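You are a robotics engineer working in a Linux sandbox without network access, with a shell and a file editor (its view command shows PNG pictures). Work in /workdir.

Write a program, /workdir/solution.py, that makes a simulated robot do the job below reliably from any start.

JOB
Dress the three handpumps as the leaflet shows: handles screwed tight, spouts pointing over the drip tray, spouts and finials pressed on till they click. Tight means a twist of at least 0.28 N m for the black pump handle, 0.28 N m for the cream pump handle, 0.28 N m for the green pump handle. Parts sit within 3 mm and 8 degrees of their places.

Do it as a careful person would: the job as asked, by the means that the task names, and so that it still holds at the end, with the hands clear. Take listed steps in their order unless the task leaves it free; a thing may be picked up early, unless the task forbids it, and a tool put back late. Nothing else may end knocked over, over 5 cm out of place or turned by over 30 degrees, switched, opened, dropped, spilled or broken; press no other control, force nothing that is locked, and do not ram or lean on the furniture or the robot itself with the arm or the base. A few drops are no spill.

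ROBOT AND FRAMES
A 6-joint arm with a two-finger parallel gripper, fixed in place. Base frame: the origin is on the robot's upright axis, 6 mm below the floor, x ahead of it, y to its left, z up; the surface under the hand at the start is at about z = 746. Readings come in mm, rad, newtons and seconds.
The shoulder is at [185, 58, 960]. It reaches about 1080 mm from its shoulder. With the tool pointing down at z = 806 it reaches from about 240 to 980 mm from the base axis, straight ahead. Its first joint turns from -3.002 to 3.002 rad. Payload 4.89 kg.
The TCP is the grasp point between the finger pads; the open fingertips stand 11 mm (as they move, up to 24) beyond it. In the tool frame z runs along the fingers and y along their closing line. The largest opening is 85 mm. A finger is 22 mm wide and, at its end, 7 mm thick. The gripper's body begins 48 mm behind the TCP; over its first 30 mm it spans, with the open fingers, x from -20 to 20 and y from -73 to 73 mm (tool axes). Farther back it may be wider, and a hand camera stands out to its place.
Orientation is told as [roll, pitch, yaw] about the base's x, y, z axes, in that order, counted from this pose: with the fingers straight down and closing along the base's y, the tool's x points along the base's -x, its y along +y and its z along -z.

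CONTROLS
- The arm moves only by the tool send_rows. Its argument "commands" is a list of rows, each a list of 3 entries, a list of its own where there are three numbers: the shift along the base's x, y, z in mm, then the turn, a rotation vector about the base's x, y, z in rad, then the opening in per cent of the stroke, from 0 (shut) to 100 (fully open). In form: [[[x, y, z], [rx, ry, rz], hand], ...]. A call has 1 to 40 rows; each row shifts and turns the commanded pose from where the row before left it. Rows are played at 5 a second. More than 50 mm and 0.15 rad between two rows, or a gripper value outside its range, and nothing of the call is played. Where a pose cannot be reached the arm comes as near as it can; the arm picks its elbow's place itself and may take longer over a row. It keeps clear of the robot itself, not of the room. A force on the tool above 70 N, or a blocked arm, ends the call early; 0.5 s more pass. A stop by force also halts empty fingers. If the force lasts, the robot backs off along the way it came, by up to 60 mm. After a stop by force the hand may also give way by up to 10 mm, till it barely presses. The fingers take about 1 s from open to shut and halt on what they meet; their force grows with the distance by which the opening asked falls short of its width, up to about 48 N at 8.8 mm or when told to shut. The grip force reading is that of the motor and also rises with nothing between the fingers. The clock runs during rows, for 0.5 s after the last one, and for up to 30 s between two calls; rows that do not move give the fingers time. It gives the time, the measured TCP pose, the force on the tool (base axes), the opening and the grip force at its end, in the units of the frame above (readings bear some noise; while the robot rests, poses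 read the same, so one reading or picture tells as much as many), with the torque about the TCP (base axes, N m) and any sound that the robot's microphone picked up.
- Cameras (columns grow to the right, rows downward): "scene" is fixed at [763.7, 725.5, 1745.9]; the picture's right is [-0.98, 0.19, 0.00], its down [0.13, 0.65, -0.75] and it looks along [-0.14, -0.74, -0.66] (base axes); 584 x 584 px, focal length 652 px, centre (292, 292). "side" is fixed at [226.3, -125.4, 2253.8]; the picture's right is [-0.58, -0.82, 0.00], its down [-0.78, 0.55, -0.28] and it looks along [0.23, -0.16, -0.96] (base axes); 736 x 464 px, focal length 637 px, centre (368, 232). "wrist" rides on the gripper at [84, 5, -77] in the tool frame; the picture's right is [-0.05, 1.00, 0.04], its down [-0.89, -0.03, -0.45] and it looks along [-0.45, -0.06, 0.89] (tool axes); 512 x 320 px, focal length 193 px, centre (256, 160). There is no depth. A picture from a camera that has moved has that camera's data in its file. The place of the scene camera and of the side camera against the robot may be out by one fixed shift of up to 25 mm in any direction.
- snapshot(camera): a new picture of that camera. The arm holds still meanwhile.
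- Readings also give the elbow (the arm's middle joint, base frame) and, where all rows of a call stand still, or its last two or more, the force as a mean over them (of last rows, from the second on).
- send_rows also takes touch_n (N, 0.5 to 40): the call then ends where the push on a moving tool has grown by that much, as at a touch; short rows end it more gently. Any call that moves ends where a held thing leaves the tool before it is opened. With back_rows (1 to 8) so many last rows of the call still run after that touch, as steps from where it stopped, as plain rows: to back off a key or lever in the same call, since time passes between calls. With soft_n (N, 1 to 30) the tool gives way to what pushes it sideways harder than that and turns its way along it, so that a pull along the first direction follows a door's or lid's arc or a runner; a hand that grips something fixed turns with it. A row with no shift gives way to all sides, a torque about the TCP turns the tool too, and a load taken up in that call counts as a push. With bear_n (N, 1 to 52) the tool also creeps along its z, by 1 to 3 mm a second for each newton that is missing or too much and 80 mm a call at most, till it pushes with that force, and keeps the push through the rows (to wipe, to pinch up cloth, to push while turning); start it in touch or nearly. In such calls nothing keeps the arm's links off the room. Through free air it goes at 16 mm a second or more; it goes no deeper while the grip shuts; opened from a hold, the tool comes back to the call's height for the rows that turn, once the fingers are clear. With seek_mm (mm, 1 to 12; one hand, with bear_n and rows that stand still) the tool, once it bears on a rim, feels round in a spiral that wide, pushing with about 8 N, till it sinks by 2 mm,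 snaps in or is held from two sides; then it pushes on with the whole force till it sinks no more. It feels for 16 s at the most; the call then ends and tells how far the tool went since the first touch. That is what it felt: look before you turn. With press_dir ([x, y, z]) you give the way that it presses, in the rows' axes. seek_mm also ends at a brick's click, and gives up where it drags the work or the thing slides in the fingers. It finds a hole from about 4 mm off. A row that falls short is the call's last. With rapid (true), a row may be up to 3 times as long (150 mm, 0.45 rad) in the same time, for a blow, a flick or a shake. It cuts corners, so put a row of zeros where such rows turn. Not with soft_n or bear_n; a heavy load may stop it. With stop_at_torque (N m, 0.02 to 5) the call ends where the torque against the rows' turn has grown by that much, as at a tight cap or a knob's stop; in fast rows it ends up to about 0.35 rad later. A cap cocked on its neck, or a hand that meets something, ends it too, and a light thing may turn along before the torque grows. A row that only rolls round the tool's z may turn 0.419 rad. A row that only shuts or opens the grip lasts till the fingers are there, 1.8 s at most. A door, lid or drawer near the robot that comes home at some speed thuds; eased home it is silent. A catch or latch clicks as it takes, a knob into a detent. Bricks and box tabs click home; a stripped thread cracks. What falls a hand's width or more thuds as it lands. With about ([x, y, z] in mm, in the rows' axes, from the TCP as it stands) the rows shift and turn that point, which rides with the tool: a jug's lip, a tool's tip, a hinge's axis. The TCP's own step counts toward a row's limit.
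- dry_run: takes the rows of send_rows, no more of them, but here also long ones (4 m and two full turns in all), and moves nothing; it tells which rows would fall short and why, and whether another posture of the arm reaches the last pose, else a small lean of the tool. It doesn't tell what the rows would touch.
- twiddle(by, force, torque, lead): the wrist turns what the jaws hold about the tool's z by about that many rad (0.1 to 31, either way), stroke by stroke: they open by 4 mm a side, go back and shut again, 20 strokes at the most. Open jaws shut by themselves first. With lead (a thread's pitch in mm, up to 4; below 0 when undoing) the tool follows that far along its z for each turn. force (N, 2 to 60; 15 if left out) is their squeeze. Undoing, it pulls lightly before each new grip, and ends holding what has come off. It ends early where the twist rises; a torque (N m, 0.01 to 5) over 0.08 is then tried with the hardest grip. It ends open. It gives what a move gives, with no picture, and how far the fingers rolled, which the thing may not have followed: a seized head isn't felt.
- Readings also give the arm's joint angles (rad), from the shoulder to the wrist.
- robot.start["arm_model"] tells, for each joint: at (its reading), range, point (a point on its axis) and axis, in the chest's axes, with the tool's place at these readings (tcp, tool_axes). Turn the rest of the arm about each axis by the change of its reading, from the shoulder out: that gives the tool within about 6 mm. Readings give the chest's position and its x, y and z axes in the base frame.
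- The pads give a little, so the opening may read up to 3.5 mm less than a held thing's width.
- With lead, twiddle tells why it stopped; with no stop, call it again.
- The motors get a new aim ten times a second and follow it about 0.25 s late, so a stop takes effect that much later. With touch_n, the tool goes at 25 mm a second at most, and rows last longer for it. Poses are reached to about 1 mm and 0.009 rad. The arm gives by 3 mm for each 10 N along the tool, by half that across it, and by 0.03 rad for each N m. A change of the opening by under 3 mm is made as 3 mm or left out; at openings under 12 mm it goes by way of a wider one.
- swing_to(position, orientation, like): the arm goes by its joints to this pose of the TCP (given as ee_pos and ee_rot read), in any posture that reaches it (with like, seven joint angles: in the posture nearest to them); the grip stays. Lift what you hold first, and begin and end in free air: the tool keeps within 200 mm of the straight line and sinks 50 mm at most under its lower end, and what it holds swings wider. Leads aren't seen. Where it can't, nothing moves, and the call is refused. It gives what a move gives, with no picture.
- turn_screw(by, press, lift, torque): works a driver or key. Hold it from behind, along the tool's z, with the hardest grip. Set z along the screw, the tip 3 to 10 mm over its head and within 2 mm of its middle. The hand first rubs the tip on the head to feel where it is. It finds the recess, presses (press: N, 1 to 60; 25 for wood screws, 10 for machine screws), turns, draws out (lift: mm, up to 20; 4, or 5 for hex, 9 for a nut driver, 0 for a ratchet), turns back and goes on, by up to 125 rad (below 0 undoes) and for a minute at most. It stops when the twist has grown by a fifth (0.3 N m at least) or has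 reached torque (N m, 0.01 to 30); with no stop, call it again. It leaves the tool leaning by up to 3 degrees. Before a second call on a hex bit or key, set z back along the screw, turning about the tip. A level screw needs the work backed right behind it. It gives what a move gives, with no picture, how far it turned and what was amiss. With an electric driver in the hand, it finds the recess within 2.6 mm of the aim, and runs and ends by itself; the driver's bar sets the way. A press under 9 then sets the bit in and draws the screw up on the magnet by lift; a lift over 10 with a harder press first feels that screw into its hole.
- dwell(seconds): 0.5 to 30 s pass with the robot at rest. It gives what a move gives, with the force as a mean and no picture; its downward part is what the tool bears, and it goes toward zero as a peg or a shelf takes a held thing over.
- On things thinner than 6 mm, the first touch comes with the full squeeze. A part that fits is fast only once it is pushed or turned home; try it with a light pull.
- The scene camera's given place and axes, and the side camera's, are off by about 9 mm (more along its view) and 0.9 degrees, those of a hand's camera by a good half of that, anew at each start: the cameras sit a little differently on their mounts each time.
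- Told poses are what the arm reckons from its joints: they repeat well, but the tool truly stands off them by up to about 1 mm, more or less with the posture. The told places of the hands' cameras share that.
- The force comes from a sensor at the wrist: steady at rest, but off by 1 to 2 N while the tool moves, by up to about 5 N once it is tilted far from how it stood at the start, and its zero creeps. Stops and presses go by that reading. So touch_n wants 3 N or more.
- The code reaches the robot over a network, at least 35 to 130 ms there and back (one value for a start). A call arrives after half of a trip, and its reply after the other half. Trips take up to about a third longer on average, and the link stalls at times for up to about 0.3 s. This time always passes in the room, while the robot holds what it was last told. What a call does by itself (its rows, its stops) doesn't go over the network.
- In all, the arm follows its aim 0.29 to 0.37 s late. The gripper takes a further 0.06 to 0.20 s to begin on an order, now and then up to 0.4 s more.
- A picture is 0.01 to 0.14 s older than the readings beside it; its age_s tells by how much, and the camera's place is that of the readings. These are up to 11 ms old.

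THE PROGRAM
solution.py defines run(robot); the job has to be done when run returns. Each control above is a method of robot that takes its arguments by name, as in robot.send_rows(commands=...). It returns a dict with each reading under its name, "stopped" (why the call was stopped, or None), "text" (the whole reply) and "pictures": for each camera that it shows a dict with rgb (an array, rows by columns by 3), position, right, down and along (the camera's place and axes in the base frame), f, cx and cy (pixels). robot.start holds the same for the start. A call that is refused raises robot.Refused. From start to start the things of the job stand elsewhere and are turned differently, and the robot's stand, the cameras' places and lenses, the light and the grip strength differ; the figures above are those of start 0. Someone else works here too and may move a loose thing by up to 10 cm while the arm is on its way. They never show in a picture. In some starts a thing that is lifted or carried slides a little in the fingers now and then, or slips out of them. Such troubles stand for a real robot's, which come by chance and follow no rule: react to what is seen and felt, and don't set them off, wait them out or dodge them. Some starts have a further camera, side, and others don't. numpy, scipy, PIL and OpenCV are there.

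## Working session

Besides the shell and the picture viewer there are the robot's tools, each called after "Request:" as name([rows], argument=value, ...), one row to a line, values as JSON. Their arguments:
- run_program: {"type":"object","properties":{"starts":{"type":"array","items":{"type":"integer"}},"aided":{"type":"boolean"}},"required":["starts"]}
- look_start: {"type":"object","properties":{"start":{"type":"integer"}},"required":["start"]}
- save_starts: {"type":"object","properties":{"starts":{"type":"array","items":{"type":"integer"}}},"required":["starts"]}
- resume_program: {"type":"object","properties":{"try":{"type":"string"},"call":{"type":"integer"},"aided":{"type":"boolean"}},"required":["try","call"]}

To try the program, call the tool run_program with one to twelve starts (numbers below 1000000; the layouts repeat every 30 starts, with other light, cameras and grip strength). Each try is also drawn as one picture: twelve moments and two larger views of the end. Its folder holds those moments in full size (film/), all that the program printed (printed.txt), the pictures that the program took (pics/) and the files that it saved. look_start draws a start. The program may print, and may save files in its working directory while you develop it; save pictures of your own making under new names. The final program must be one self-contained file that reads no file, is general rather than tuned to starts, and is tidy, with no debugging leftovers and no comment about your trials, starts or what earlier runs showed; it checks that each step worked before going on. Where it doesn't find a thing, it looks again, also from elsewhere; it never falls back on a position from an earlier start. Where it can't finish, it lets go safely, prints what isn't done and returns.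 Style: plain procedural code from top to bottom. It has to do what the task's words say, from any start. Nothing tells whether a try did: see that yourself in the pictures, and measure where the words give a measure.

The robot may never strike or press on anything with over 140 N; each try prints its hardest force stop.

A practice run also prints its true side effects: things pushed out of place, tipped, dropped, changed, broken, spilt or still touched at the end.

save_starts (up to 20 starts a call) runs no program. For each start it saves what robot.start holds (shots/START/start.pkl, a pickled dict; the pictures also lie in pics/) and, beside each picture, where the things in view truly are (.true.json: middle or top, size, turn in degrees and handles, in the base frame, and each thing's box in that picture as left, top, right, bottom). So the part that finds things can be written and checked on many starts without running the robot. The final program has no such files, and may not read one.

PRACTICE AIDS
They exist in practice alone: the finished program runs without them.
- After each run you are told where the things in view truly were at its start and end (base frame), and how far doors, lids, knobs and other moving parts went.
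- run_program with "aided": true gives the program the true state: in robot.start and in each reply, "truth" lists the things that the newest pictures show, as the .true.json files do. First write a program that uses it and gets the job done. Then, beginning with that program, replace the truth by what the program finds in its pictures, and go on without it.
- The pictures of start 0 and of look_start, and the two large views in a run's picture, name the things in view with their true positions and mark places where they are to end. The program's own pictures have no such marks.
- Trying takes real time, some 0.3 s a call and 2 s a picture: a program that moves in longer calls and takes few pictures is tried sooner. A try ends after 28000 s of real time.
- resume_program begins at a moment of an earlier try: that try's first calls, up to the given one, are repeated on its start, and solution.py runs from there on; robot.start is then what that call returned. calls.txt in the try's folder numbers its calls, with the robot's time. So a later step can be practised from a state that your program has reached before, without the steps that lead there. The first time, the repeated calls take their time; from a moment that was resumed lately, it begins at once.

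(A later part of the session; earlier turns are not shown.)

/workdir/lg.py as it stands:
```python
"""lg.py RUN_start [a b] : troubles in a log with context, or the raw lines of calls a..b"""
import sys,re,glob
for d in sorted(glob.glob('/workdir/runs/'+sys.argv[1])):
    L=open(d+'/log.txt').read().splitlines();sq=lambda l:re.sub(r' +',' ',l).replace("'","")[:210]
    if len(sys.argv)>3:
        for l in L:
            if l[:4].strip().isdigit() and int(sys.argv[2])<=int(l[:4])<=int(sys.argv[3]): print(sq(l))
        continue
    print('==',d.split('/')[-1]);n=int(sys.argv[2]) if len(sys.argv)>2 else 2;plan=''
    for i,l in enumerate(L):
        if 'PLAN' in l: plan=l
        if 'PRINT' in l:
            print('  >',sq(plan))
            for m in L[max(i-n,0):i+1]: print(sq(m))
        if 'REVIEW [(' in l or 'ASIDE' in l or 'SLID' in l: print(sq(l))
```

```bash
cd /workdir && cat src/a_shapes.py src/b_fit.py
```

```text
"""Dress the three handpumps as the leaflet shows.

Every thing is a set of convex solids whose outline is fitted to the hand camera's pictures.
Grips and paths are chosen against these models. Lengths are in mm, poses are 4 x 4 matrices.
"""
import itertools

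import cv2
import numpy as np
from scipy.spatial import ConvexHull, cKDTree
from scipy.spatial.transform import Rotation

X, Y, Z = np.eye(3)
DEG = np.pi / 180
PUMPS = (-110, 0, 110)
PEGS = (-95, 0, 95)


# ---------------------------------------------------------------- poses

def unit(v):
    return v / (np.linalg.norm(v, axis=-1, keepdims=True) + 1e-12)


def turn(rotvec):
    return Rotation.from_rotvec(rotvec).as_matrix()


def turn_between(a, b):
    """The rotation vector that takes pose a to pose b."""
    return Rotation.from_matrix(b[:3, :3] @ a[:3, :3].T).as_rotvec()


def pose(at=(0, 0, 0), rot=np.eye(3)):
    out = np.eye(4)
    out[:3, :3], out[:3, 3] = rot, at
    return out


def inverse(p):
    return pose(-p[:3, 3] @ p[:3, :3], p[:3, :3].T)


def carry(p, points):
    return np.asarray(points, float) @ p[:3, :3].T + p[:3, 3]


def shifted(p, by):
    return pose(p[:3, 3] + by, p[:3, :3])


def turned(p, rotvec, about):
    rot = turn(rotvec)
    return pose(about - rot @ about, rot) @ p


def rolled(p, angle):
    return p @ pose(rot=turn(Z * angle))


def at_height(p, height):
    return shifted(p, Z * (height - p[2, 3]))


def distance(a, b):
    return np.linalg.norm(a[:3, 3] - b[:3, 3])


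def heading(v):
    return np.arctan2(v[1], v[0])


def wrap(angle):
    return (angle + np.pi) % (2 * np.pi) - np.pi


# ---------------------------------------------------------------- shapes

def box(colour, xs, ys, zs):
    return colour, np.array(list(itertools.product(xs, ys, zs)), float), True


def lathe(colour, profile, x=0, y=0, creased=True):
    """A round solid from (radius, height) pairs."""
    a = np.arange(24) * np.pi / 12
    return colour, np.vstack([np.c_[x + r * np.cos(a), y + r * np.sin(a), z + 0 * a] for r, z in profile]), creased


def tube(colour, radius, path):
    """Solids along a path in the y-z plane, given as (y, z, bend) points."""
    a = np.arange(12) * np.pi / 6
    rings = [np.c_[np.cos(a), np.sin(a) * np.cos(b), -np.sin(a) * np.sin(b)] * radius + [0, y, z] for y, z, b in path]
    return [(colour, np.vstack(pair), False) for pair in zip(rings, rings[1:])]


def walls(colour, x, y, thick, zs, y0=0):
    return ([box(colour, (-x, x), (y0 + k * y, y0 + k * (y - thick)), zs) for k in (-1, 1)]
            + [box(colour, (k * x, k * (x - thick)), (y0 - y, y0 + y), zs) for k in (-1, 1)])


def solids_of(kind, colour):
    """The solids of a thing at its nominal size, standing on z = 0."""
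    if kind == "plinth":
        out = [box("varnish", (-167.7, 167.7), (-38.3, 75.3), (0.7, 27)), box("varnish", (-156, 156), (85, 156.5), (0, 4))]
        out += walls("varnish", 156.7, 36, 5.5, (0, 14), 120.8)
        for x in PUMPS:
            out += [lathe("brass", [(17.8, 28), (17.9, 71.5), (16, 73.3)], x), box("steel", (x - 6.5, x + 6.5), (-6.5, 6.5), (72.5, 89)),
                    lathe("steel", [(4.9, 89), (4.9, 133)], x), lathe("brass", [(11.8, 28), (12, 48)], x, 55),
                    lathe("hole", [(5, 47.9), (5, 48.1)], x, 55)]
        return out + [box("brass", (k * 167, k * 191), (-11.7, 11.7), (0, 3)) for k in (-1, 1)]
    if kind == "spout rack":
        return [box("wood", (-136.5, 187.5), (-25, 25), (0, 12))] + [lathe("wood", [(13, 12), (13, 32)], x) for x in PUMPS]
    if kind == "peg board":
        return ([box("wood", (-135, 135), (-25, 25), (0, 12)), box("wood", (-20, 20), (-35.5, 35.5), (0, 12))]
                + [lathe("wood", [(4.2, 12), (4, 30)], x) for x in PEGS])
    if kind == "leaflet":
        sheet = [(x, y + d, z) for x in (-233.5, 233.5) for y, z in ((0, 0), (166, 289)) for d in (0, 2)]
        stand = [(x, y, z) for x in (-228, 228) for y, z in ((3, 0), (166, 0), (166, 284))]
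        return [("paper", np.array(sheet, float), True), ("paper", np.array(stand, float), False)]
    if kind == "tray":
        return [box("steel", (-149, 149), (-28, 28), (0, 2))] + walls("steel", 150, 29, 2, (0, 21.7))
    if kind == "grid":
        return [box("black", (-144, 144), (-24, 24), (0, 15))] + [lathe("black", [(5.5, 15), (6.5, 29.5)], x) for x in (-55, 55)]
    if kind == "spout":
        arch = [(32 - 32 * np.cos(b), 131 + 32 * np.sin(b), b) for b in np.linspace(0, np.pi, 11)]
        nut = np.array([(10 * np.sin(a), 10 * np.cos(a), z) for a in np.arange(6) * np.pi / 3 for z in (18, 36)])
        return (tube("steel", 5, [(0, 36, 0)] + arch + [(64, 85, np.pi)])
                + [lathe("steel", [(4.5, 0), (4.5, 18)]), ("steel", nut, True), lathe("black", [(5.5, 65), (7.5, 69), (7.5, 85)], 0, 64)])
    if kind == "collar":
        return [lathe("brass", [(27, 0), (27, 9)]), lathe("brass", [(27, 9), (22.5, 16)]), lathe("hole", [(18.7, 15.9), (18.7, 16.1)])]
    if kind == "ferrule":
        return [lathe("brass", [(12.8, 0), (12.8, 27.7)]), lathe("hole", [(5.4, 27.8), (5.4, 28)])]
    if kind == "finial":
        return [lathe("brass", [(12.3, 0), (12.3, 12), (11.6, 17), (9.5, 22.5), (6, 27), (2, 29)])]
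    if kind == "clip":
        edge = [(16, 0), (33, 20), (33, 62), (20, 74)]
        plate = np.array([(k * x, y, z) for x, z in edge for k in (-1, 1) for y in (-37.3, -33.7)], float)
        return [(colour, plate, True), box("brass", (-12.7, 12.7), (-12.7, 12.7), (0, 16)),
                box("hole", (-7.2, 7.2), (-7.2, 7.2), (15.9, 16.1)), box("brass", (-8, 8), (-34, -12.7), (0, 3.5))]
    return [lathe("brass", [(12.8, 0), (12.8, 22)]), lathe(colour, [(12, 22), (12.6, 50)], creased=False),
            lathe(colour, [(12.6, 50), (15.2, 78)], creased=False), lathe("brass", [(15.5, 78), (15.7, 80)]),
            lathe(colour, [(15.4, 80), (17.9, 106), (19, 126), (17, 139), (11.5, 153.5)]), lathe("brass", [(19.2, 124), (19.2, 126)]),
            lathe("brass", [(4.3, 153.5), (4.3, 164.5)]), lathe("hole", [(5.3, -0.1), (5.3, 0.1)])]


def edge_samples(corners, hull, creased, step):
    """Rows of (point, direction, the normals of both faces, is a crease) along a solid's edges."""
    face, k = np.nonzero(hull.neighbors > np.arange(len(hull.neighbors))[:, None])
    n1, n2 = hull.equations[face, :3], hull.equations[hull.neighbors[face, k], :3]
    a, b = corners[hull.simplices[face, (k + 1) % 3]], corners[hull.simplices[face, (k + 2) % 3]]
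    flat, length = (n1 * n2).sum(1), np.linalg.norm(b - a, axis=1)
    count = np.maximum(1, np.round(length / step)).astype(int) * ((flat < 0.9999) & (length > 0.6) & (creased | (flat > 0.7)))
    i = np.repeat(np.arange(len(count)), count)
    t = (np.arange(len(i)) - (np.cumsum(count) - count)[i] + 0.5) / count[i]
    return np.c_[a[i] + (b - a)[i] * t[:, None], (b - a)[i] / count[i, None], n1[i], n2[i], flat[i] < 0.7]


def skin_samples(corners, hull, step):
    """Points on a solid's surface, about a step apart."""
    points = []
    for a, b, c in corners[hull.simplices]:
        n = int(max(np.linalg.norm(b - a), np.linalg.norm(c - a), np.linalg.norm(c - b)) / step * 1.5) + 1
        u, v = np.nonzero(np.add.outer(np.arange(n + 1), np.arange(n + 1)) <= n)
        points.append(a + np.outer(u / n, b - a) + np.outer(v / n, c - a))
    points = np.vstack([corners] + points)
    return points[np.unique(np.floor(points / step).astype(int) @ [1, 1000, 1000000], return_index=True)[1]]


def make_shape(kind, colour):
    solids = solids_of(kind, colour)
    hulls = [ConvexHull(corners) for _, corners, _ in solids]
    corners = np.vstack([s[1] for s in solids])
    centre = (corners.min(0) + corners.max(0)) / 2
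    radius = np.linalg.norm(corners - centre, axis=1).max()
    planes = [np.unique(h.equations.round(5), axis=0) for h in hulls]
    edges = [edge_samples(s[1], h, s[2], 2 + radius / 60) for s, h in zip(solids, hulls)]
    skin = [skin_samples(s[1], h, 2.5 + radius / 80) for s, h in zip(solids, hulls)]
    for i, k in itertools.combinations(range(len(solids)), 2):
        skin[i] = skin[i][(skin[i] @ planes[k][:, :3].T + planes[k][:, 3]).max(1) > 0.15]
    return dict(corners=corners, middle=centre, radius=radius, edges=np.vstack(edges), skin=np.vstack(skin),
                paint=np.repeat([s[0] for s in solids], [len(points) for points in skin]),
                inner=np.vstack([points + 2 * unit(s[1].mean(0) - points) for s, points in zip(solids, skin)]),
                planes=np.vstack(planes).astype(np.float32), first=np.cumsum([0] + [len(p) for p in planes[:-1]]))


# ---------------------------------------------------------------- fitting outlines to pictures

WORLD = dict(table=0.0, size=1.0, things=[], shapes={}, failed=[], ghosts=[], sweeps=0, mount=np.eye(4), grey=np.ones(3))

# The logarithms of red over green, of green over blue and of the brightness; then how widely each of them varies.
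PAINTS = dict(brass=(0.25, 0.85, 4.5, 0.14, 0.4, 0.9), wood=(0.42, 0.6, 4.8, 0.13, 0.25, 0.5),
              varnish=(0.45, 0.15, 4.1, 0.25, 0.2, 0.5), steel=(0, 0, 5.0, 0.08, 0.1, 0.7), paper=(0, 0, 5.45, 0.08, 0.1, 0.2),
              black=(0, 0, 3.8, 0.1, 0.12, 0.55), cream=(0.02, 0.1, 5.3, 0.06, 0.08, 0.3), green=(-0.7, 0.45, 4.2, 0.35, 0.3, 0.7),
              red=(1.0, 0, 4.2, 0.35, 0.3, 0.7), blue=(-0.4, -0.6, 4.2, 0.3, 0.3, 0.7), yellow=(0.15, 1.1, 4.7, 0.15, 0.4, 0.6))


def make_thing(kind, colour=None, at=None):
    if (kind, colour) not in WORLD["shapes"]:
        WORLD["shapes"][kind, colour] = make_shape(kind, colour)
    return dict(kind=kind, colour=colour, shape=WORLD["shapes"][kind, colour], pose=at, views=[])


def name(thing):
    return " ".join(filter(None, (thing["colour"], thing["kind"])))


def size(thing):
    """All things but the leaflet are larger or smaller by one common factor."""
    return thing.get("size", WORLD["size"])


def spot(thing, points):
    """Points of a thing's nominal shape in the base frame."""
    return carry(thing["pose"], np.asarray(points) * size(thing))


def middle(thing):
    return spot(thing, thing["shape"]["middle"])


def skin(thing):
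    return spot(thing, thing["shape"]["skin"])


def neighbours(thing):
    return [t for t in WORLD["things"] if t is not thing and t["pose"] is not None]


def depth_in(thing, points):
    """How deep the points lie in a thing; below zero outside it."""
    shape = thing["shape"]
    local = carry(inverse(thing["pose"]), points) / size(thing)
    return -np.maximum.reduceat(shape["planes"][:, :3] @ local.T + shape["planes"][:, 3:], shape["first"]).min(0)


def camera(view):
    return view["told"] @ WORLD["mount"]


def project(view, points):
    """Pixels and depths of points."""
    local = carry(inverse(camera(view)), points)
    return local[..., :2] * (view["f"] / np.maximum(local[..., 2:], 1.0)) + view["centre"], local[..., 2]


def sample(image, pixels):
    """Values of an image at a grid of pixels; zero outside."""
    return cv2.remap(image, np.clip(pixels, -9, 9999).astype(np.float32), None, cv2.INTER_LINEAR)


def gradients(rgb):
    """Slopes of brightness and of two hues, relative to the light there."""
    mixed = rgb @ np.array([[0.3, 0.9, -0.55], [0.55, 0, 1.1], [0.15, -0.9, -0.55]], np.float32)
    mixed = cv2.GaussianBlur(mixed, (0, 0), 0.6)
    light = 8 * (cv2.blur(mixed[..., 0], (19, 19))[..., None] + 30)
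    return cv2.Sobel(mixed, -1, 1, 0) / light, cv2.Sobel(mixed, -1, 0, 1) / light


def make_view(picture):
    axes = Rotation.from_matrix(np.stack([picture["right"], picture["down"], picture["along"]], 1)).as_matrix()
    rgb = np.asarray(picture["rgb"], np.float32)
    return dict(rgb=rgb, slopes=gradients(rgb), told=pose(picture["position"], axes), f=picture["f"],
                centre=np.array([picture["cx"], picture["cy"]]) - 0.5,
                free=np.pad(np.ones(np.array(rgb.shape[:2]) - 8, np.float32), 4))


def likeness(rgb, paint):
    """How well colours suit a paint, from 0 to 1."""
    if paint == "hole":
        return 1 - likeness(rgb, "brass")
    tones = np.log(rgb / WORLD["grey"] + 8) @ np.array([[1, 0, 1 / 3], [-1, 1, 1 / 3], [0, -1, 1 / 3]])
    off = (((tones - PAINTS[paint][:3]) / PAINTS[paint][3:]) ** 2).sum(-1)
    return (1 / (1 + (off / 4) ** 3)).astype(np.float32)


def hidden_by(thing, eye, points):
    """Which points the thing hides from the eye."""
    back, shape = inverse(thing["pose"]), thing["shape"]
    eye, points = carry(back, eye) / size(thing), carry(back, points) / size(thing)
    normals = shape["planes"][:, :3]
    rate = normals @ (points - eye).T.astype(np.float32) + np.float32(1e-6)
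    t = -(normals @ eye + shape["planes"][:, 3] + 0.3).astype(np.float32)[:, None] / rate
    enter = np.maximum.reduceat(np.where(rate < 0, t, 0), shape["first"])
    leave = np.minimum.reduceat(np.where(rate > 0, t, 1), shape["first"])
    return (np.maximum(enter, 0) < np.minimum(leave, 1)).any(0)


def in_sight(view, points, things):
    """Indices of the points that a picture shows, with these things in the way."""
    eye = camera(view)[:3, 3]
    pixels, depth = project(view, points)
    index = np.flatnonzero((sample(view["free"], pixels[None])[0] > 0.99) & (depth > 10))
    rays = unit(points - eye)
    for thing in things:
        to = middle(thing) - eye
        near = index[to @ to - (rays[index] @ to) ** 2 < (thing["shape"]["radius"] * size(thing)) ** 2]
        if len(near):
            index = np.setdiff1d(index, near[hidden_by(thing, eye, points[near])], assume_unique=True)
    return index


def contour(thing, eye):
    """Indices of the edge samples that bound the thing, or are creases, as seen from the eye."""
    edges = thing["shape"]["edges"]
    sight = carry(inverse(thing["pose"]), eye) / size(thing) - edges[:, :3]
    a, b = (sight * edges[:, 6:9]).sum(1) > 0, (sight * edges[:, 9:12]).sum(1) > 0
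    return np.flatnonzero((a != b) | (a & b & (edges[:, 12] > 0)))


def outline(thing, view, others):
    """Indices of the thing's edge samples that a picture should show."""
    index = contour(thing, camera(view)[:3, 3])
    return index[in_sight(view, spot(thing, thing["shape"]["edges"][index, :3]), [thing] + others)]


def edge_offsets(thing, view, index, reach):
    """For outline samples: the points, how their pixels move with them, the way to the nearest edge, its clarity, their weight.

    Close to the camera a millimetre counts as one pixel, as the shapes are no truer than that.
    """
    edges = thing["shape"]["edges"][index]
    points = spot(thing, edges[:, :3])
    pixels, depth = project(view, points)
    zoom = np.clip(view["f"] / depth, 1, 3)[:, None]
    along = project(view, spot(thing, edges[:, :3] + edges[:, 3:6]))[0] - pixels
    normal = unit(along)[:, ::-1] * [1, -1]
    steps = np.arange(-int(2 * reach) - 2, int(2 * reach) + 3) / 2
    gx, gy = (sample(image, pixels[:, None] + steps[:, None] * (normal * zoom)[:, None]) for image in view["slopes"])
    nx, ny = normal[:, 0, None, None].astype(np.float32), normal[:, 1, None, None].astype(np.float32)
    across = np.linalg.norm(gx * nx + gy * ny, axis=2)
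    clear = np.maximum(across - np.linalg.norm(gx * ny - gy * nx, axis=2), 0)
    peak = (across[:, 1:-1] >= across[:, :-2]) & (across[:, 1:-1] > across[:, 2:])
    merit = peak * np.sqrt(clear[:, 1:-1]) * np.exp(-(steps[1:-1] / reach) ** 2)
    rows, best = np.arange(len(index)), merit.argmax(1) + 1
    low, top, high = across[rows, best - 1], across[rows, best], across[rows, best + 1]
    offset = steps[best] + np.clip(0.25 * (high - low) / np.maximum(2 * top - low - high, 1e-6), -0.3, 0.3)
    clarity = clear[rows, best] ** 2 * peak[rows, best - 1]
    slant = -(normal * (pixels - view["centre"])).sum(1)
    slope = (np.c_[normal * view["f"], slant] / depth[:, None] / zoom) @ camera(view)[:3, :3].T
    return points, slope, offset, clarity / (clarity + 0.04 ** 2), np.minimum(np.linalg.norm(along / zoom ** 2, axis=1), 3)


def robust_step(jacobian, offset, weight, scale, sigma, so_far):
    """A least-squares step that discounts outliers and stays within about sigma of where the fit began."""
    step = np.zeros(len(sigma))
    for _ in range(4):
        w = weight / (1 + ((offset - jacobian @ step) / scale) ** 2)
        step = np.linalg.solve(jacobian.T @ (jacobian * w[:, None]) + np.diag(sigma ** -2),
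                               jacobian.T @ (w * offset) - so_far / sigma ** 2)
    return step


def fit(thing, views, slack, reaches=(5, 4, 3, 2, 1.5), frame=None):
    """Move a thing till its outline lies on the pictures' edges. Slack is (mm, mm, mm, deg, deg, deg) in the frame's axes."""
    frame = pose(middle(thing)) if frame is None else frame
    axes, centre, begin = frame[:3, :3], frame[:3, 3], thing["pose"]
    sigma, moved = np.maximum(slack, 1e-3) * [1, 1, 1, DEG, DEG, DEG], np.zeros(6)
    for n, reach in enumerate(reaches):
        if n % 3 == 0:
            shown = [(view, outline(thing, view, neighbours(thing))) for view in views]
        found = [edge_offsets(thing, view, index, reach) for view, index in shown if len(index) > 4]
        if not found:
            return
        points, slope, offset, clarity, length = (np.concatenate(a) for a in zip(*found))
        jacobian = np.c_[slope @ axes, np.cross(points - centre - axes @ moved[:3], slope) @ axes]
        moved += robust_step(jacobian, offset, clarity * length / reach, reach / 3, sigma, moved)
        thing["pose"] = shifted(turned(begin, axes @ moved[3:], centre), axes @ moved[:3])


def calibrate(things, views, reaches):
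    """Fit the camera's seat on the hand, the table's height, the common size and the places of standing things together."""
    sigma = np.array([4, 4, 4, 0.008, 0.008, 0.008, 10, 0.05] + [10, 10, 0.1] * len(things))
    for reach in reaches:
        rows = []
        for (k, thing), view in itertools.product(enumerate(things), views):
            index, eye = outline(thing, view, neighbours(thing)), camera(view)
            if len(index) > 4:
                points, slope, offset, clarity, length = edge_offsets(thing, view, index, reach)
                arm, own = points - thing["pose"][:3, 3], np.zeros((len(index), 3 * len(things)))
                own[:, 3 * k:3 * k + 3] = np.c_[slope[:, :2], np.cross(arm, slope)[:, 2]]
                rows.append(np.c_[offset, clarity * length / reach, -slope @ eye[:3, :3], np.cross(slope, points - eye[:3, 3]) @ eye[:3, :3],
                                  slope[:, 2], (slope * arm).sum(1), own])
        rows = np.vstack(rows)
        so_far = np.r_[WORLD["mount"][:3, 3], turn_between(pose(), WORLD["mount"]), np.zeros(len(sigma) - 6)]
        step = robust_step(rows[:, 2:], rows[:, 0], rows[:, 1] / 50, reach / 3, sigma, so_far)
        WORLD.update(mount=WORLD["mount"] @ pose(step[:3], turn(step[3:6])), table=WORLD["table"] + step[6], size=WORLD["size"] * (1 + step[7]))
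        for thing, (dx, dy, spin) in zip(things, step[8:].reshape(-1, 3)):
            thing["pose"] = shifted(turned(thing["pose"], Z * spin, thing["pose"][:3, 3]), [dx, dy, step[6]])


def thinned(rows, count):
    """An even choice of at most so many rows."""
    return rows[np.unique((np.arange(count) * 0.618034 % 1 * len(rows)).astype(int))] if len(rows) > count else rows


def edge_match(thing, views, reach=2, unseen=0.0):
    """The share of the thing's outline that lies on an edge; it tends to the last argument where little of it is in sight."""
    good = total = 0.0
    for view in views:
        index = outline(thing, view, neighbours(thing))
        if len(index) > 4:
            _, _, offset, clarity, length = edge_offsets(thing, view, index, reach)
            good += (length * clarity * np.exp(-(offset / (0.6 * reach)) ** 2)).sum()
            total += length.sum()
    return (good + 25 * unseen) / (total + 25)


def paint_match(thing, views, unseen=0.0):
    """The share of the thing's surface that has the right colour."""
    shape, good, total = thing["shape"], 0.0, 0
    chosen = thinned(np.arange(len(shape["skin"])), 200)
    for view in views:
        index = chosen[in_sight(view, spot(thing, shape["skin"][chosen]), [thing] + neighbours(thing))]
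        for paint in set(shape["paint"][index]):
            points = spot(thing, shape["inner"][index[shape["paint"][index] == paint]])
            good += likeness(sample(view["rgb"], project(view, points)[0][None]), paint).sum()
        total += len(index)
    return (good + 5 * unseen) / (total + 5)


def match(thing, views, reach=2):
    return edge_match(thing, views, reach) * np.sqrt(paint_match(thing, views))


def support(thing, views):
    """How well pictures bear out a place that the thing is believed to have. What they do not show does not speak against it."""
    return edge_match(thing, views, 3, 0.6) * (0.6 + 0.4 * paint_match(thing, views, 0.6))
```

```bash
cd /workdir && cat src/c_find.py off.py
```

```text
# ---------------------------------------------------------------- finding things

CELL = 3.0


def first(entry):
    return entry[0]


def make_chart(views, low, high):
    """A grid over a part of the table, on which the pictures are laid at one height after another."""
    return dict(views=views, low=np.array(low, float), shape=tuple(((np.array(high) - low) / CELL).astype(int)), layers={}, images={})


def laid_flat(chart, view, image, height):
    back = inverse(camera(view))
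    lens = np.array([[view["f"], 0, view["centre"][0]], [0, view["f"], view["centre"][1]], [0, 0, 1]])
    warp = lens @ np.c_[back[:3, :2] * CELL, carry(back, [*chart["low"], height])]
    return cv2.warpPerspective(image, warp, chart["shape"], flags=cv2.INTER_LINEAR | cv2.WARP_INVERSE_MAP)


def layer(chart, height, paint):
    """What the pictures agree on at a height: a paint's likeness or, with no paint, the edges' doubled direction."""
    if (height, paint) not in chart["layers"]:
        total, weights = 0, np.float32(0.1)
        for k, view in enumerate(chart["views"]):
            eye = camera(view)
            if (k, paint) not in chart["images"]:
                image = likeness(view["rgb"], paint) if paint else view["rgb"]
                chart["images"][k, paint] = cv2.GaussianBlur(image, (0, 0), 0.3 * CELL * view["f"] / (eye[2, 3] - WORLD["table"]))
            if k not in chart["images"]:
                rays = np.dstack([(np.indices(view["free"].shape)[::-1].transpose(1, 2, 0) - view["centre"]) / view["f"], 1 + 0 * view["free"]])
                chart["images"][k] = view["free"] * np.maximum(-unit(rays) @ eye[2, :3], 0).astype(np.float32) ** 4
            flat, weight = (laid_flat(chart, view, chart["images"][key], height) for key in ((k, paint), k))
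            if not paint:
                gx, gy = gradients(flat)
                flat = np.stack([gx * gx - gy * gy, 2 * gx * gy]) @ np.ones(3, np.float32)
                flat /= np.hypot(*flat) + 0.06 ** 2
            total, weights = total + flat * weight, weights + weight
        chart["layers"][height, paint] = total / weights
    return chart["layers"][height, paint]


def resting(thing, tilt, lift=0):
    """The thing's pose when it rests with this tilt (a rotation vector in degrees), with its middle over the origin."""
    rot = turn(np.array(tilt) * DEG)
    centre, low = rot @ thing["shape"]["middle"], (thing["shape"]["corners"] @ rot[2]).min()
    return pose(Z * (WORLD["table"] + lift) - np.r_[centre[:2], low] * size(thing), rot)


def candidates(chart, thing, rest, spins, count):
    """The places and turns at which a resting thing suits the chart best, as (merit, pose)."""
    model, shape, above = dict(thing, pose=rest), thing["shape"], np.array([20, 10, 9000])
    edges, low = shape["edges"][contour(model, above)], skin(model)[:, 2].min()
    edges = edges[~hidden_by(model, above, spot(model, edges[:, :3])) & (np.abs(unit(edges[:, 3:6]) @ rest[2, :3]) < 0.4)]
    edges = thinned(edges[spot(model, edges[:, :3])[:, 2] < low + 90], 70)
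    index = thinned(np.flatnonzero((skin(model)[:, 2] < low + 60) & ~hidden_by(model, above, skin(model))), 40)
    points = spot(model, np.vstack([edges[:, :3], shape["inner"][index]]))
    heights = 6 * np.round(points[:, 2] / 6)
    layers = [layer(chart, h, paint) for h, paint in zip(heights, [None] * len(edges) + list(shape["paint"][index]))]
    columns, rows = chart["shape"]
    best, best_spin = np.zeros((2, rows, columns), np.float32)
    for spin in spins:
        steps = np.round(points @ turn(Z * spin).T / CELL).astype(int)
        doubled = 2 * (heading(rest[:3, :3] @ edges[:, 3:6].T) + spin)
        sums = np.zeros((2, rows * columns), np.float32)
        for k, shift in enumerate(np.clip(steps[:, 1] * columns + steps[:, 0], 1 - rows * columns, rows * columns - 1)):
            target, source = (slice(max(s, 0), rows * columns + min(s, 0)) for s in (-shift, shift))
            if k < len(edges):
                sums[0, target] -= np.float32([np.cos(doubled[k]), np.sin(doubled[k])]) @ layers[k].reshape(2, -1)[:, source]
            else:
                sums[1, target] += layers[k].ravel()[source]
        merit = (sums[0] * sums[1] / max(len(edges) * len(index), 1)).reshape(rows, columns)
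        best_spin[merit > best] = spin
        best = np.maximum(best, merit)
    found = []
    for _ in range(count):
        row, column = np.unravel_index(best.argmax(), best.shape)
        found.append((best[row, column], pose([*(chart["low"] + CELL * np.array([column, row])), 0], turn(Z * best_spin[row, column])) @ rest))
        cv2.circle(best, (int(column), int(row)), 5, 0, -1)
    return found


def best_views(views, at, count):
    """The pictures that show a place most closely."""
    around = at + np.array(list(itertools.product((-20, 0, 20), repeat=3)))
    worth = [len(in_sight(view, around, [])) / np.linalg.norm(camera(view)[:3, 3] - at) ** 2 for view in views]
    return [views[k] for k in np.argsort(worth)[::-1][:count] if worth[k] > 0]


def chart_round(views, at, reach):
    return make_chart(views, at[:2] - reach, at[:2] + reach)


def whole_chart(views):
    eyes = np.array([camera(view)[:2, 3] for view in views])
    return make_chart(views, eyes.min(0) - 420, eyes.max(0) + 420)


def find_plinth(plinth, out, back):
    """Find the plinth, the table's height and the common size in two rows of pictures taken with the hand facing opposite ways."""
    rest, views = resting(plinth, (0, 0, 0)), out + back
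    rough = candidates(whole_chart(out), plinth, rest, np.arange(0, 360, 3) * DEG, 1)[0][1]
    at, spins = rough[:3, 3], heading(rough[:3, 0]) + np.arange(-5, 6) * DEG
    chart, tried = chart_round(out, at, 270), []
    for table, scale in itertools.product(WORLD["table"] + np.arange(-24, 25, 6), np.arange(0.88, 1.13, 0.02)):
        WORLD.update(table=table, size=scale)
        tried.append((*candidates(chart, plinth, resting(plinth, (0, 0, 0)), spins, 1)[0], table, scale))
    _, going, WORLD["table"], WORLD["size"] = max(tried, key=first)
    coming = candidates(chart_round(back, at, 270), plinth, resting(plinth, (0, 0, 0)), spins, 1)[0][1]
    error = np.clip((coming - going)[:3, 3] / 2, -15, 15)
    WORLD["mount"] = pose(error @ camera(best_views(out, at, 1)[0])[:3, :3])
    plinth["pose"] = shifted(going, error)
    calibrate([plinth], views, (6, 5, 5, 4, 4, 3, 3, 5, 4, 3, 2, 2, 1.5))


def take_best(thing, guesses, views):
    thing.update(max(guesses, key=lambda guess: edge_match(guess, views)))


def find_leaflet(leaflet, plinth, views):
    """The leaflet stands behind the plinth: find its foot, then one side, then the other."""
    chart, spins = chart_round(views, spot(plinth, (0, 380, 0)), 400), heading(plinth["pose"][:3, 0]) + np.arange(-25, 26) * DEG
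    leaflet["size"] = 0.9
    foot = candidates(chart, leaflet, resting(leaflet, (0, 0, 0)), spins, 1)[0][1]
    guess = dict(leaflet, pose=foot)
    views = [view for view in views if len(outline(guess, view, [])) > 10]
    fit(guess, views, (0, 5, 0, 0, 0, 2), frame=foot)
    take_best(guess, [dict(guess, pose=guess["pose"] @ pose(X * d)) for d in range(-150, 151, 3)], views)
    settle(guess, views)
    half = leaflet["shape"]["corners"][:, 0].max()
    take_best(leaflet, [dict(guess, size=0.9 + d, pose=guess["pose"] @ pose(X * side * half * d))
                        for side in (-1, 1) for d in np.arange(-0.15, 0.15, 0.005)], views)


def standing_spout(spout, foot, views):
    """How a spout is turned that stands in a hole at this place, as (merit, pose)."""
    near = best_views(views, foot + Z * 80, 5)
    guesses = [dict(spout, pose=pose(foot, turn(Z * spin))) for spin in np.arange(0, 360, 6) * DEG]
    guesses = sorted(guesses, key=lambda guess: -edge_match(guess, near, 4))[:6]
    for guess in guesses:
        fit(guess, near, (1, 1, 1, 3, 3, 6), frame=pose(foot + Z * 9))
    return max(((edge_match(guess, near), guess["pose"]) for guess in guesses), key=first)


def cups(rack):
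    return spot(rack, [(x, 0, 14) for x in PUMPS])


def spout_holes(plinth, rack):
    return [*spot(plinth, [(x, 55, 31) for x in PUMPS])] + ([] if rack["pose"] is None else [*cups(rack)])


def find_spouts(spouts, rack, views):
    """The spouts stand in the rack's cups: see which way round the rack stands, and how each spout is turned."""
    options = []
    for at in (rack["pose"], turned(rack["pose"], Z * np.pi, middle(rack))):
        rack["pose"] = at
        settle(rack, best_views(views, middle(rack), 5))
        found = [standing_spout(spouts[0], foot, views) for foot in cups(rack)]
        options.append((sum(map(first, found)), rack["pose"], found))
    _, rack["pose"], found = max(options, key=first)
    for spout, (merit, at) in zip(spouts, found):
        spout.update(pose=at if merit > 0.35 else None, score=merit)


def overlaps(thing):
    """Whether the thing would lie inside another one."""
    points = spot(thing, thinned(thing["shape"]["inner"], 150))
    near = [t for t in neighbours(thing) if np.linalg.norm(middle(t) - middle(thing)) < t["shape"]["radius"] + thing["shape"]["radius"]]
    return any((depth_in(t, points) > 0).mean() > 0.12 for t in near)


def upright(thing):
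    return thing["pose"][2, 2] > 0.97


def settle(thing, views, reaches=(4, 3, 2, 2, 1.5)):
    """Fit a thing at rest: one that stands on the table can only slide and turn."""
    spin = 0 if thing["kind"] in ROUND else 5
    standing = abs(thing["pose"][2, 2]) > 0.9999 and abs(spot(thing, thing["shape"]["corners"])[:, 2].min() - WORLD["table"]) < 0.5
    fit(thing, views, (5, 5, 0, 0, 0, spin) if standing else (5, 5, 5, 4, 4, spin), reaches, pose(middle(thing), thing["pose"][:3, :3]))
    sunk = WORLD["table"] - 1.5 - spot(thing, thing["shape"]["corners"])[:, 2].min()
    thing.update(pose=shifted(thing["pose"], Z * max(sunk, 0)), views=views)


# The tilts in which things can rest; the first one is the usual one.
TILTS = dict(handle=[(87, 0, 0), (0, 0, 0)], ferrule=[(0, 0, 0), (90, 0, 0)], finial=[(0, 0, 0), (93, 0, 0)],
             collar=[(0, 0, 0), (90, 0, 0), (180, 0, 0)], clip=[(0, 0, 0), (90, 0, 0), (-129, 0, 0)], spout=[(0, 90, 0), (0, -90, 0)])
ROUND = ("collar", "ferrule", "finial", "handle")


def rests_of(thing, disorder):
    """How a thing may rest, on the table or on other things: as usual (0), also on other faces (1), or aslant (2)."""
    tilts = TILTS.get(thing["kind"], [(0, 0, 0)])
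    if disorder == 0:
        return [resting(thing, tilts[0], lift) for lift in ((0, 12) if thing["kind"] == "handle" else (0,))]
    if disorder == 2:
        counts = {a: 1 if thing["kind"] in ROUND else round(14 * np.sin(a * DEG)) for a in range(20, 170 if thing["kind"] in TILTS else 30, 20)}
        tilts = [a * turn(Z * 2 * np.pi * k / count) @ X for a, count in counts.items() for k in range(count)]
    rests = [resting(thing, tilt, lift) for tilt in tilts for lift in ((0, 12, 26) if disorder == 1 else (2, 18))]
    return [rest for rest in rests if middle(dict(thing, pose=rest))[2] < WORLD["table"] + 90]


def exposure(thing):
    """The share of a thing that no other thing hides from above."""
    points = thinned(skin(thing), 100)
    return 1 - np.any([hidden_by(other, points[0] + 9000 * Z, points) for other in neighbours(thing)], axis=0).mean()


def offers(things, chart, disorder):
    """The free places that a chart offers for those of the things that are missing."""
    things, guesses = [thing for thing in things if thing["pose"] is None], []
    for thing in {id(t["shape"]): t for t in things}.values():
        for k, rest in enumerate(rests_of(thing, disorder)):
            step = 7 if thing["kind"] in ROUND and abs(rest[2, 2]) > 0.99 else min(6 / thing["shape"]["radius"], 0.3)
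            places = candidates(chart, thing, rest, np.arange(0, 2 * np.pi, step), 60)
            free = (guess for guess in (dict(thing, pose=at) for merit, at in places if merit > 0.02) if not overlaps(guess))
            for guess in itertools.islice(free, len(things) + (4, 4, 1)[disorder]):
                if disorder == 2:
                    settle(guess, best_views(chart["views"], middle(guess), 4), (8, 7, 6, 5))
                guesses.append(dict(guess, prior=min(0.3 + exposure(guess), 0.85 if k or disorder == 2 else 1)))
    return guesses


def assign(things, guesses, views, least):
    """Give each missing thing the best of the guessed places.

    A place counts less if a faint find there came to nothing, or if it looked much the same when the thing still lay elsewhere.
    """
    guesses = [dict(guess) for guess in guesses if any(t["pose"] is None and t["shape"] is guess["shape"] for t in things)]
    for guess in guesses:
        settle(guess, best_views(views, middle(guess), 6))
        ghosts = sum(np.linalg.norm(middle(guess) - at) < 20 for at in WORLD["ghosts"])
        moved = "last" in guess and all(t["shape"] is not guess["shape"] or np.linalg.norm(middle(t) - middle(guess)) > 25 for t in WORLD["first finds"])
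        before = match(guess, best_views(WORLD["first views"], middle(guess), 5)) if moved and guess["prior"] <= 1 else 0
        guess["score"] = (match(guess, guess["views"]) - 0.6 * max(before - 0.12, 0)) * guess["prior"] * 0.8 ** ghosts
    for guess in sorted(guesses, key=lambda guess: -guess["score"]):
        wanting = [t for t in things if t["pose"] is None and t["shape"] is guess["shape"]]
        if wanting and guess["score"] > least and not overlaps(guess):
            wanting[0].update(pose=guess["pose"], views=guess["views"], score=guess["score"])
"""offline helpers"""
import pickle,types,time,glob,sys
exec(''.join(open(f).read() for f in sorted(glob.glob('/workdir/src/[a-w]_*.py'))))
np.set_printoptions(suppress=True,precision=2,linewidth=200)
def replay(shot):
    ARM['robot'].snapshot=lambda camera:dict(pictures=dict(wrist=shot['pic']))
    ARM.update(tool=shot['tool'],aim=shot['tool'],width=shot['width']);return snap()
def load(k,run=None):
    f=sorted(glob.glob(f'/workdir/runs/{run or "*"}_start{k}/survey.pkl'))[-1];S=pickle.load(open(f,'rb'))
    g=f.replace('survey','start');st=pickle.load(open(g if glob.glob(g) else f'/workdir/shots/{k}/start.pkl','rb'));ARM['held']=None;learn_arm(types.SimpleNamespace(start=st))
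    WORLD.update(table=742.,size=1.,things=[],failed=[],ghosts=[],mount=np.eye(4))
    T={}
    for s in S:
        for t in s.get('truth') or []: T[tuple(t['centre'])]=t
    return [dict(replay(s),id=i) for i,s in enumerate(S)],list(T.values())
def overlay(view,things,z=1):
    im=cv2.resize(view['rgb'],None,fx=z,fy=z,interpolation=cv2.INTER_CUBIC).clip(0,255).astype(np.uint8)
    C=dict(ferrule=(0,255,255),finial=(255,0,255),collar=(0,0,255))
    for t in things:
        if t['pose'] is None: continue
        i=outline(t,view,neighbours(t))
        if len(i):
            p=((project(view,spot(t,t['shape']['edges'][i,:3]))[0]+.5)*z).astype(int);im[p[:,1],p[:,0]]=C.get(t['kind'],(0,255,0))
    return im
def show(ims,cols):
    ims=list(ims)
    h=max(i.shape[0] for i in ims);w=max(i.shape[1] for i in ims)
    ims=[np.pad(i,((0,h-i.shape[0]),(0,w-i.shape[1]),(0,0))) for i in ims]
    while len(ims)%cols: ims.append(ims[0]*0)
    cv2.imwrite('/workdir/v/a.png',np.vstack([np.hstack(ims[k:k+cols]) for k in range(0,len(ims),cols)]).clip(0,255).astype(np.uint8)[...,::-1])
def store(k):
    pickle.dump(({a:b for a,b in WORLD.items() if a not in('things','shapes','seats','first views','first finds')},[dict({a:b for a,b in t.items() if a!='shape'},views=[v['id'] for v in t['views']]) for t in WORLD['things']]),open(f'/workdir/v/world{k}.pkl','wb'))
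def restore(k,tag=''):
    V,T=load(k);w,th=pickle.load(open(f'/workdir/v/world{k}{tag}.pkl','rb'));WORLD.update(w)
    WORLD['things']=[{**make_thing(a['kind'],a['colour']),**a,'views':[V[i] for i in a['views'] if i<len(V)]} for a in th];return V,T
def crop(view,things,at,w,h,z=3):
    im=np.pad(overlay(view,things,z),((999,999),(999,999),(0,0)));p=(project(view,at)[0]*z).astype(int)+999
    return im[p[1]-h//2:p[1]+h//2,p[0]-w//2:p[0]+w//2]
def many(f):
    f=open(f,'rb');out=[]
    try:
        while 1: out.append(pickle.load(f))
    except Exception: return out
RUN={}
def open_run(run):
    if RUN.get('name')!=run:
        d=f'/workdir/runs/{run}';RUN.update(name=run,shots={s['state']['n']:s for s in many(d+'/shots.pkl')},survey=pickle.load(open(d+'/survey.pkl','rb')),start=pickle.load(open(d+'/start.pkl','rb')),views={})
        ARM['held']=None;learn_arm(types.SimpleNamespace(start=RUN['start']))
    return RUN['shots']
def view_of(i):
    if i not in RUN['views']:
        s=RUN['survey'][i] if i<1000 else RUN['shots'][i-1000]
        if i>=1000: s=dict(s,pic=dict(s['pic'],rgb=cv2.imdecode(s['pic']['rgb'],1)))
        keep=dict(ARM);RUN['views'][i]=dict(replay(s),id=i);ARM.update(keep)
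    return RUN['views'][i]
def shot(run,n):
    s=open_run(run)[n];st=s['state'];WORLD.update(st['world'])
    WORLD['things']=[{**make_thing(a['kind'],a['colour']),**a,'views':[view_of(i) for i in a['views']]} for a in st['things']]
    WORLD['first finds']=[make_thing(*a) for a in st.get('firsts',[])];WORLD['first views']=[view_of(i) for i in range(12)];v=view_of(n+1000);ARM.update(st['arm'],tool=s['tool'],width=s['width'])
    return v,None if st['thing'] is None else WORLD['things'][st['thing']],s['truth']
def true_of(t,T):
    c=[q for q in T or [] if q['name'].split()[-1]==t['kind'] and (t['colour'] or '') in q['name'] and np.linalg.norm(middle(t)-q['centre'])<25]
    return c[0] if c else None
```

```bash
cd /workdir && python3 lg.py '024_start30' 2 | head -70
```

```text
== 024_start30
  >  34 97.3 PLAN tray seat c2 0/0 hold (0, 28, 14) open 20/18 r 481 cpu 8
 44 124.0 . (2, array([0., 0., 0.])) p [451.7, -280.0, 777.3] F [0.2, 0.5, 0.5] T [-0.04, 0.1, -0.1] w 2.6 
 45 125.9 . (8, array([ 0., 0., 30.])) p [451.5, -279.7, 807.5] F [0.1, 0.3, -0.2] T [-0.06, 0.06, -0.03] w 0.0 stopped in row 8: the held thing left the tool; the commanded pose is now t 
 45 125.9 PRINT Trouble: the tray slipped out of the fingers.
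 54 146.4 REVIEW [(tray, [466.0, -298.0, 756.0], 0.57)]
  >  337 786.4 PLAN ferrule seat c0 0/0 hold (0, 0, 14) open 42/40 r 746 cpu 10
 347 815.5 . (8, array([ 0., 0., 30.])) p [754.8, -272.1, 806.6] F [0.7, 0.5, -0.9] T [-0.08, 0.12, -0.02] w 24.8 
 348 816.8 . (3, array([ 0., 0., 60.])) p [754.9, -271.9, 866.2] F [0.3, 0.0, 0.2] T [-0.03, 0.07, -0.02] w 0.0 stopped in row 3: the held thing left the tool; the commanded pose is now t 
 348 816.8 PRINT Trouble: the ferrule slipped out of the fingers.
 388 900.8 REVIEW [(ferrule, [762.0, -306.0, 757.0], 0.36)]
 388 900.8 PLAN ferrule ASIDE c13 33/33 hold (0, 0, 21) open 42/40 r 602 cpu 32
 442 1052.2 SLID ferrule [-1.7 -0. 4.8] TRUE-est(tool) [ 3.1 0.1 -4.2] tilt 176/8 yaw -113
  >  431 1020.7 PLAN ferrule seat c21 24-/65 hold (0, 0, 21) open 42/32 r 758 cpu 7
 442 1052.2 SLID ferrule [-1.7 -0. 4.8] TRUE-est(tool) [ 3.1 0.1 -4.2] tilt 176/8 yaw -113
 442 1052.2 inhand ferrule moved(tool) [-1.7 -0. 4.8] [ 0. 8.3 -0. ] edge 0.74 paint 0.86 TRUE-est(tool) [ 3.1 0.1 -4.2] tilt 176/8 yaw -113
 442 1052.2 PRINT Trouble: the ferrule has slid too far in the fingers.
  >  431 1020.7 PLAN ferrule seat c21 24-/65 hold (0, 0, 21) open 42/32 r 758 cpu 7
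 442 1052.2 inhand ferrule moved(tool) [-1.7 -0. 4.8] [ 0. 8.3 -0. ] edge 0.74 paint 0.86 TRUE-est(tool) [ 3.1 0.1 -4.2] tilt 176/8 yaw -113
 442 1052.2 PRINT Trouble: the ferrule has slid too far in the fingers.
 442 1052.2 PRINT Trouble: there is no place to set the ferrule down.
  >  431 1020.7 PLAN ferrule seat c21 24-/65 hold (0, 0, 21) open 42/32 r 758 cpu 7
 442 1052.2 PRINT Trouble: the ferrule has slid too far in the fingers.
 442 1052.2 PRINT Trouble: there is no place to set the ferrule down.
 442 1052.2 PRINT Trouble: there is no place to set the ferrule down.
  >  431 1020.7 PLAN ferrule seat c21 24-/65 hold (0, 0, 21) open 42/32 r 758 cpu 7
 442 1052.2 PRINT Trouble: there is no place to set the ferrule down.
 442 1052.2 PRINT Trouble: there is no place to set the ferrule down.
 442 1052.2 PRINT Trouble: there is no place to set the ferrule down.
  >  431 1020.7 PLAN ferrule seat c21 24-/65 hold (0, 0, 21) open 42/32 r 758 cpu 7
 442 1052.2 PRINT Trouble: there is no place to set the ferrule down.
 442 1052.2 PRINT Trouble: there is no place to set the ferrule down.
 442 1052.2 PRINT Trouble: there is no place to set the ferrule down.
  >  431 1020.7 PLAN ferrule seat c21 24-/65 hold (0, 0, 21) open 42/32 r 758 cpu 7
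 442 1052.2 PRINT Trouble: there is no place to set the ferrule down.
 442 1052.2 PRINT Trouble: there is no place to set the ferrule down.
 442 1052.2 PRINT Trouble: there is no place to set the ferrule down.
  >  431 1020.7 PLAN ferrule seat c21 24-/65 hold (0, 0, 21) open 42/32 r 758 cpu 7
 442 1052.2 PRINT Trouble: there is no place to set the ferrule down.
 442 1052.2 PRINT Trouble: there is no place to set the ferrule down.
 442 1052.2 PRINT Trouble: there is no place to set the ferrule down.
  >  431 1020.7 PLAN ferrule seat c21 24-/65 hold (0, 0, 21) open 42/32 r 758 cpu 7
 442 1052.2 PRINT Trouble: there is no place to set the ferrule down.
 442 1052.2 PRINT Trouble: there is no place to set the ferrule down.
 442 1052.2 PRINT Trouble: there is no place to set the ferrule down.
  >  431 1020.7 PLAN ferrule seat c21 24-/65 hold (0, 0, 21) open 42/32 r 758 cpu 7
 442 1052.2 PRINT Trouble: there is no place to set the ferrule down.
 442 1052.2 PRINT Trouble: there is no place to set the ferrule down.
 442 1052.2 PRINT Trouble: there is no place to set the ferrule down.
  >  431 1020.7 PLAN ferrule seat c21 24-/65 hold (0, 0, 21) open 42/32 r 758 cpu 7
 442 1052.2 PRINT Trouble: there is no place to set the ferrule down.
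 442 1052.2 PRINT Trouble: there is no place to set the ferrule down.
 442 1052.2 PRINT Trouble: there is no place to set the ferrule down.
  >  431 1020.7 PLAN ferrule seat c21 24-/65 hold (0, 0, 21) open 42/32 r 758 cpu 7
 442 1052.2 PRINT Trouble: there is no place to set the ferrule down.
 442 1052.2 PRINT Trouble: there is no place to set the ferrule down.
 442 1052.2 PRINT Trouble: there is no place to set the ferrule down.
  >  431 1020.7 PLAN ferrule seat c21 24-/65 hold (0, 0, 21) open 42/32 r 758 cpu 7
 452 1080.9 INSPECT [(tray, 0.49), (grid, 0.59), (spout, 0.55), (spout, 0.51), (spout, 0.47), (collar, 0.59), (collar, 0.58), (collar, 0.56), (red clip, 0.45), (blue clip, 0.48), (yellow cl, 0.48), (ferrule, 0.
 453 1085.3 . (17, array([-262. , 144.7, 158.3])) p [213.5, -390.1, 1175.9] F [1.2, -0.1, 0.0] T [-0.01, 0.21, -0.01] w 85.1 
 453 1085.3 PRINT Not done: ferrule, black handle, cream handle, green handle, finial, finial, finial.
```

```bash
cd /workdir && python3 lg.py 024_start30 337 452 | grep -v "^ *[0-9]* [0-9.]* \. " | grep -v "no place" | cut -c1-200; ls runs/024_start30 runs/024_start30/film | head -40; python3 lg.py 024_start30 442 448 | grep " \. "
```

```text
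 337 786.4 stayed ferrule moved(tool) [0. 0. 0.] [0. 0. 0.] edge 0.63 paint 0.71 TRUE-est(tool) [-0.3 0.2 -2. ] tilt 0/0 yaw -81
 337 786.4 FILL ferrule (0, 0, 89.5)
 337 786.4 PLAN ferrule seat c0 0/0 hold (0, 0, 14) open 42/40 r 746 cpu 10
 340 803.2 check ferrule moved(tool) [ 0.2 0.1 -0. ] [0. 0. 0.] edge 0.80 paint 0.67 TRUE-est(tool) [ 0.8 0.9 -0.2] tilt 0/0 yaw -44
 344 810.1 check ferrule moved(tool) [-0. 0.1 0. ] [0. 0. 0.] edge 0.80 paint 0.91 TRUE-est(tool) [ 0.8 0.8 -0.2] tilt 0/0 yaw -44
 348 816.8 PRINT Trouble: the ferrule slipped out of the fingers.
 388 900.8 REVIEW [(ferrule, [762.0, -306.0, 757.0], 0.36)]
 388 900.8 PLAN ferrule ASIDE c13 33/33 hold (0, 0, 21) open 42/40 r 602 cpu 32
 390 938.2 check ferrule moved(tool) [ 0. 0.2 -0. ] [-0. -0. 0.] edge 0.79 paint 0.94 TRUE-est(tool) [-0.8 0.6 0.3] tilt 0/0 yaw 118
 393 943.7 check ferrule moved(tool) [-0.1 0.1 0.1] [-0. -0. 0.] edge 0.76 paint 0.90 TRUE-est(tool) [-0.7 0.5 0.2] tilt 0/0 yaw 118
 399 954.6 inhand ferrule moved(tool) [0. 0. 0.] [0. 0. 0.] edge 0.76 paint 0.76 TRUE-est(tool) [-0.8 0.4 0.6] tilt 1/0 yaw 129
 404 964.4 stayed ferrule moved(tool) [0. 0. 0.] [0. 0. 0.] edge 0.71 paint 0.73 TRUE-est(tool) [-0.9 -0.5 0.3] tilt 0/0 yaw 129
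 411 978.3 REVIEW []
 411 978.3 PLAN ferrule seat c1 0/0 hold (0, 0, 14) open 42/40 r 543 cpu 5
 413 989.6 check ferrule moved(tool) [-0.2 0.1 0. ] [ 0. -0. 0.] edge 0.77 paint 0.83 TRUE-est(tool) [-0.7 -0.4 -0.2] tilt 0/0 yaw 129
 416 995.3 check ferrule moved(tool) [-0.1 -0.1 0. ] [ 0. -0. 0.] edge 0.80 paint 0.91 TRUE-est(tool) [-0.5 -0.3 -0.2] tilt 0/0 yaw 129
 422 1006.5 inhand ferrule moved(tool) [0. 0. 0.] [0. 0. 0.] edge 0.76 paint 0.92 TRUE-est(tool) [-1. 0.1 0.1] tilt 1/1 yaw 128
 426 1011.2 inhand ferrule moved(tool) [-0. -0. 0.] [-0. 0. 0.] edge 0.72 paint 0.85 TRUE-est(tool) [-1.6 -0.3 -0. ] tilt 0/0 yaw 128
 428 1017.3 INSERTED ferrule [-0.4 -0.4 1.4] [-0. -0. -0.1]
 431 1020.7 stayed ferrule moved(tool) [0. 0. 0.] [0. 0. 0.] edge 0.61 paint 0.74 TRUE-est(tool) [-1.3 -1.3 -2. ] tilt 0/0 yaw 128
 431 1020.7 FILL ferrule (110, 0, 89.5)
 431 1020.7 PLAN ferrule seat c21 24-/65 hold (0, 0, 21) open 42/32 r 758 cpu 7
 434 1035.3 check ferrule moved(tool) [-0.3 -0.5 -0.1] [-0.3 -1.8 0.6] edge 0.73 paint 0.95 TRUE-est(tool) [ 1.5 -0.4 0.4] tilt 90/87 yaw -180
 436 1040.1 check ferrule moved(tool) [-0.1 -0.3 -0.4] [-0. -1.7 0. ] edge 0.66 paint 0.90 TRUE-est(tool) [ 1.6 -0.2 0.7] tilt 90/86 yaw -180
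 442 1052.2 SLID ferrule [-1.7 -0. 4.8] TRUE-est(tool) [ 3.1 0.1 -4.2] tilt 176/8 yaw -113
 442 1052.2 inhand ferrule moved(tool) [-1.7 -0. 4.8] [ 0. 8.3 -0. ] edge 0.74 paint 0.86 TRUE-est(tool) [ 3.1 0.1 -4.2] tilt 176/8 yaw -113
 442 1052.2 PRINT Trouble: the ferrule has slid too far in the fingers.
 452 1080.9 INSPECT [(tray, 0.49), (grid, 0.59), (spout, 0.55), (spout, 0.51), (spout, 0.47), (collar, 0.59), (collar, 0.58), (collar, 0.56), (red clip, 0.45), (blue clip, 0.48), (yellow cl, 0.48), (f
runs/024_start30:
calls.txt
end.pkl
fills.pkl
film
film.png
log.txt
pics
printed.txt
shots.pkl
solution.py
start.pkl
survey.pkl

runs/024_start30/film:
00_0s.png
01_32s.png
02_97s.png
03_138s.png
04_178s.png
05_233s.png
06_328s.png
07_411s.png
08_531s.png
09_678s.png
10_890s.png
11_1085s.png
 443 1058.8 . (39, array([ 0. , 0. , -189.7])) {touch_n: 4} p [461.7, -470.4, 887.0] F [0.0, 0.5, -1.9] T [0.06, -0.06, -0.12] w 22.8 stopped in row 17: the force on the tool changed by as much as was asked; t 
 444 1060.5 . (2, array([0., 0., 0.])) p [460.6, -470.1, 887.1] F [-0.2, 1.4, 0.0] T [-0.02, 0.0, -0.13] w 42.9 
 445 1062.4 . (6, array([ 0., 0., 45.])) p [460.6, -470.4, 932.6] F [-0.6, 1.2, -0.3] T [-0.01, -0.03, -0.15] w 42.9 
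 446 1063.5 . (2, array([ 0. , 0. , 41.6])) p [460.8, -470.5, 974.1] F [-0.8, 1.2, -0.4] T [0.03, -0.06, -0.2] w 42.9 
 447 1071.7 . (37, array([207.7, 198.3, 43.5])) p [668.9, -271.7, 1017.9] F [0.9, -1.6, 1.4] T [0.18, 0.08, -0.14] w 85.1 
```

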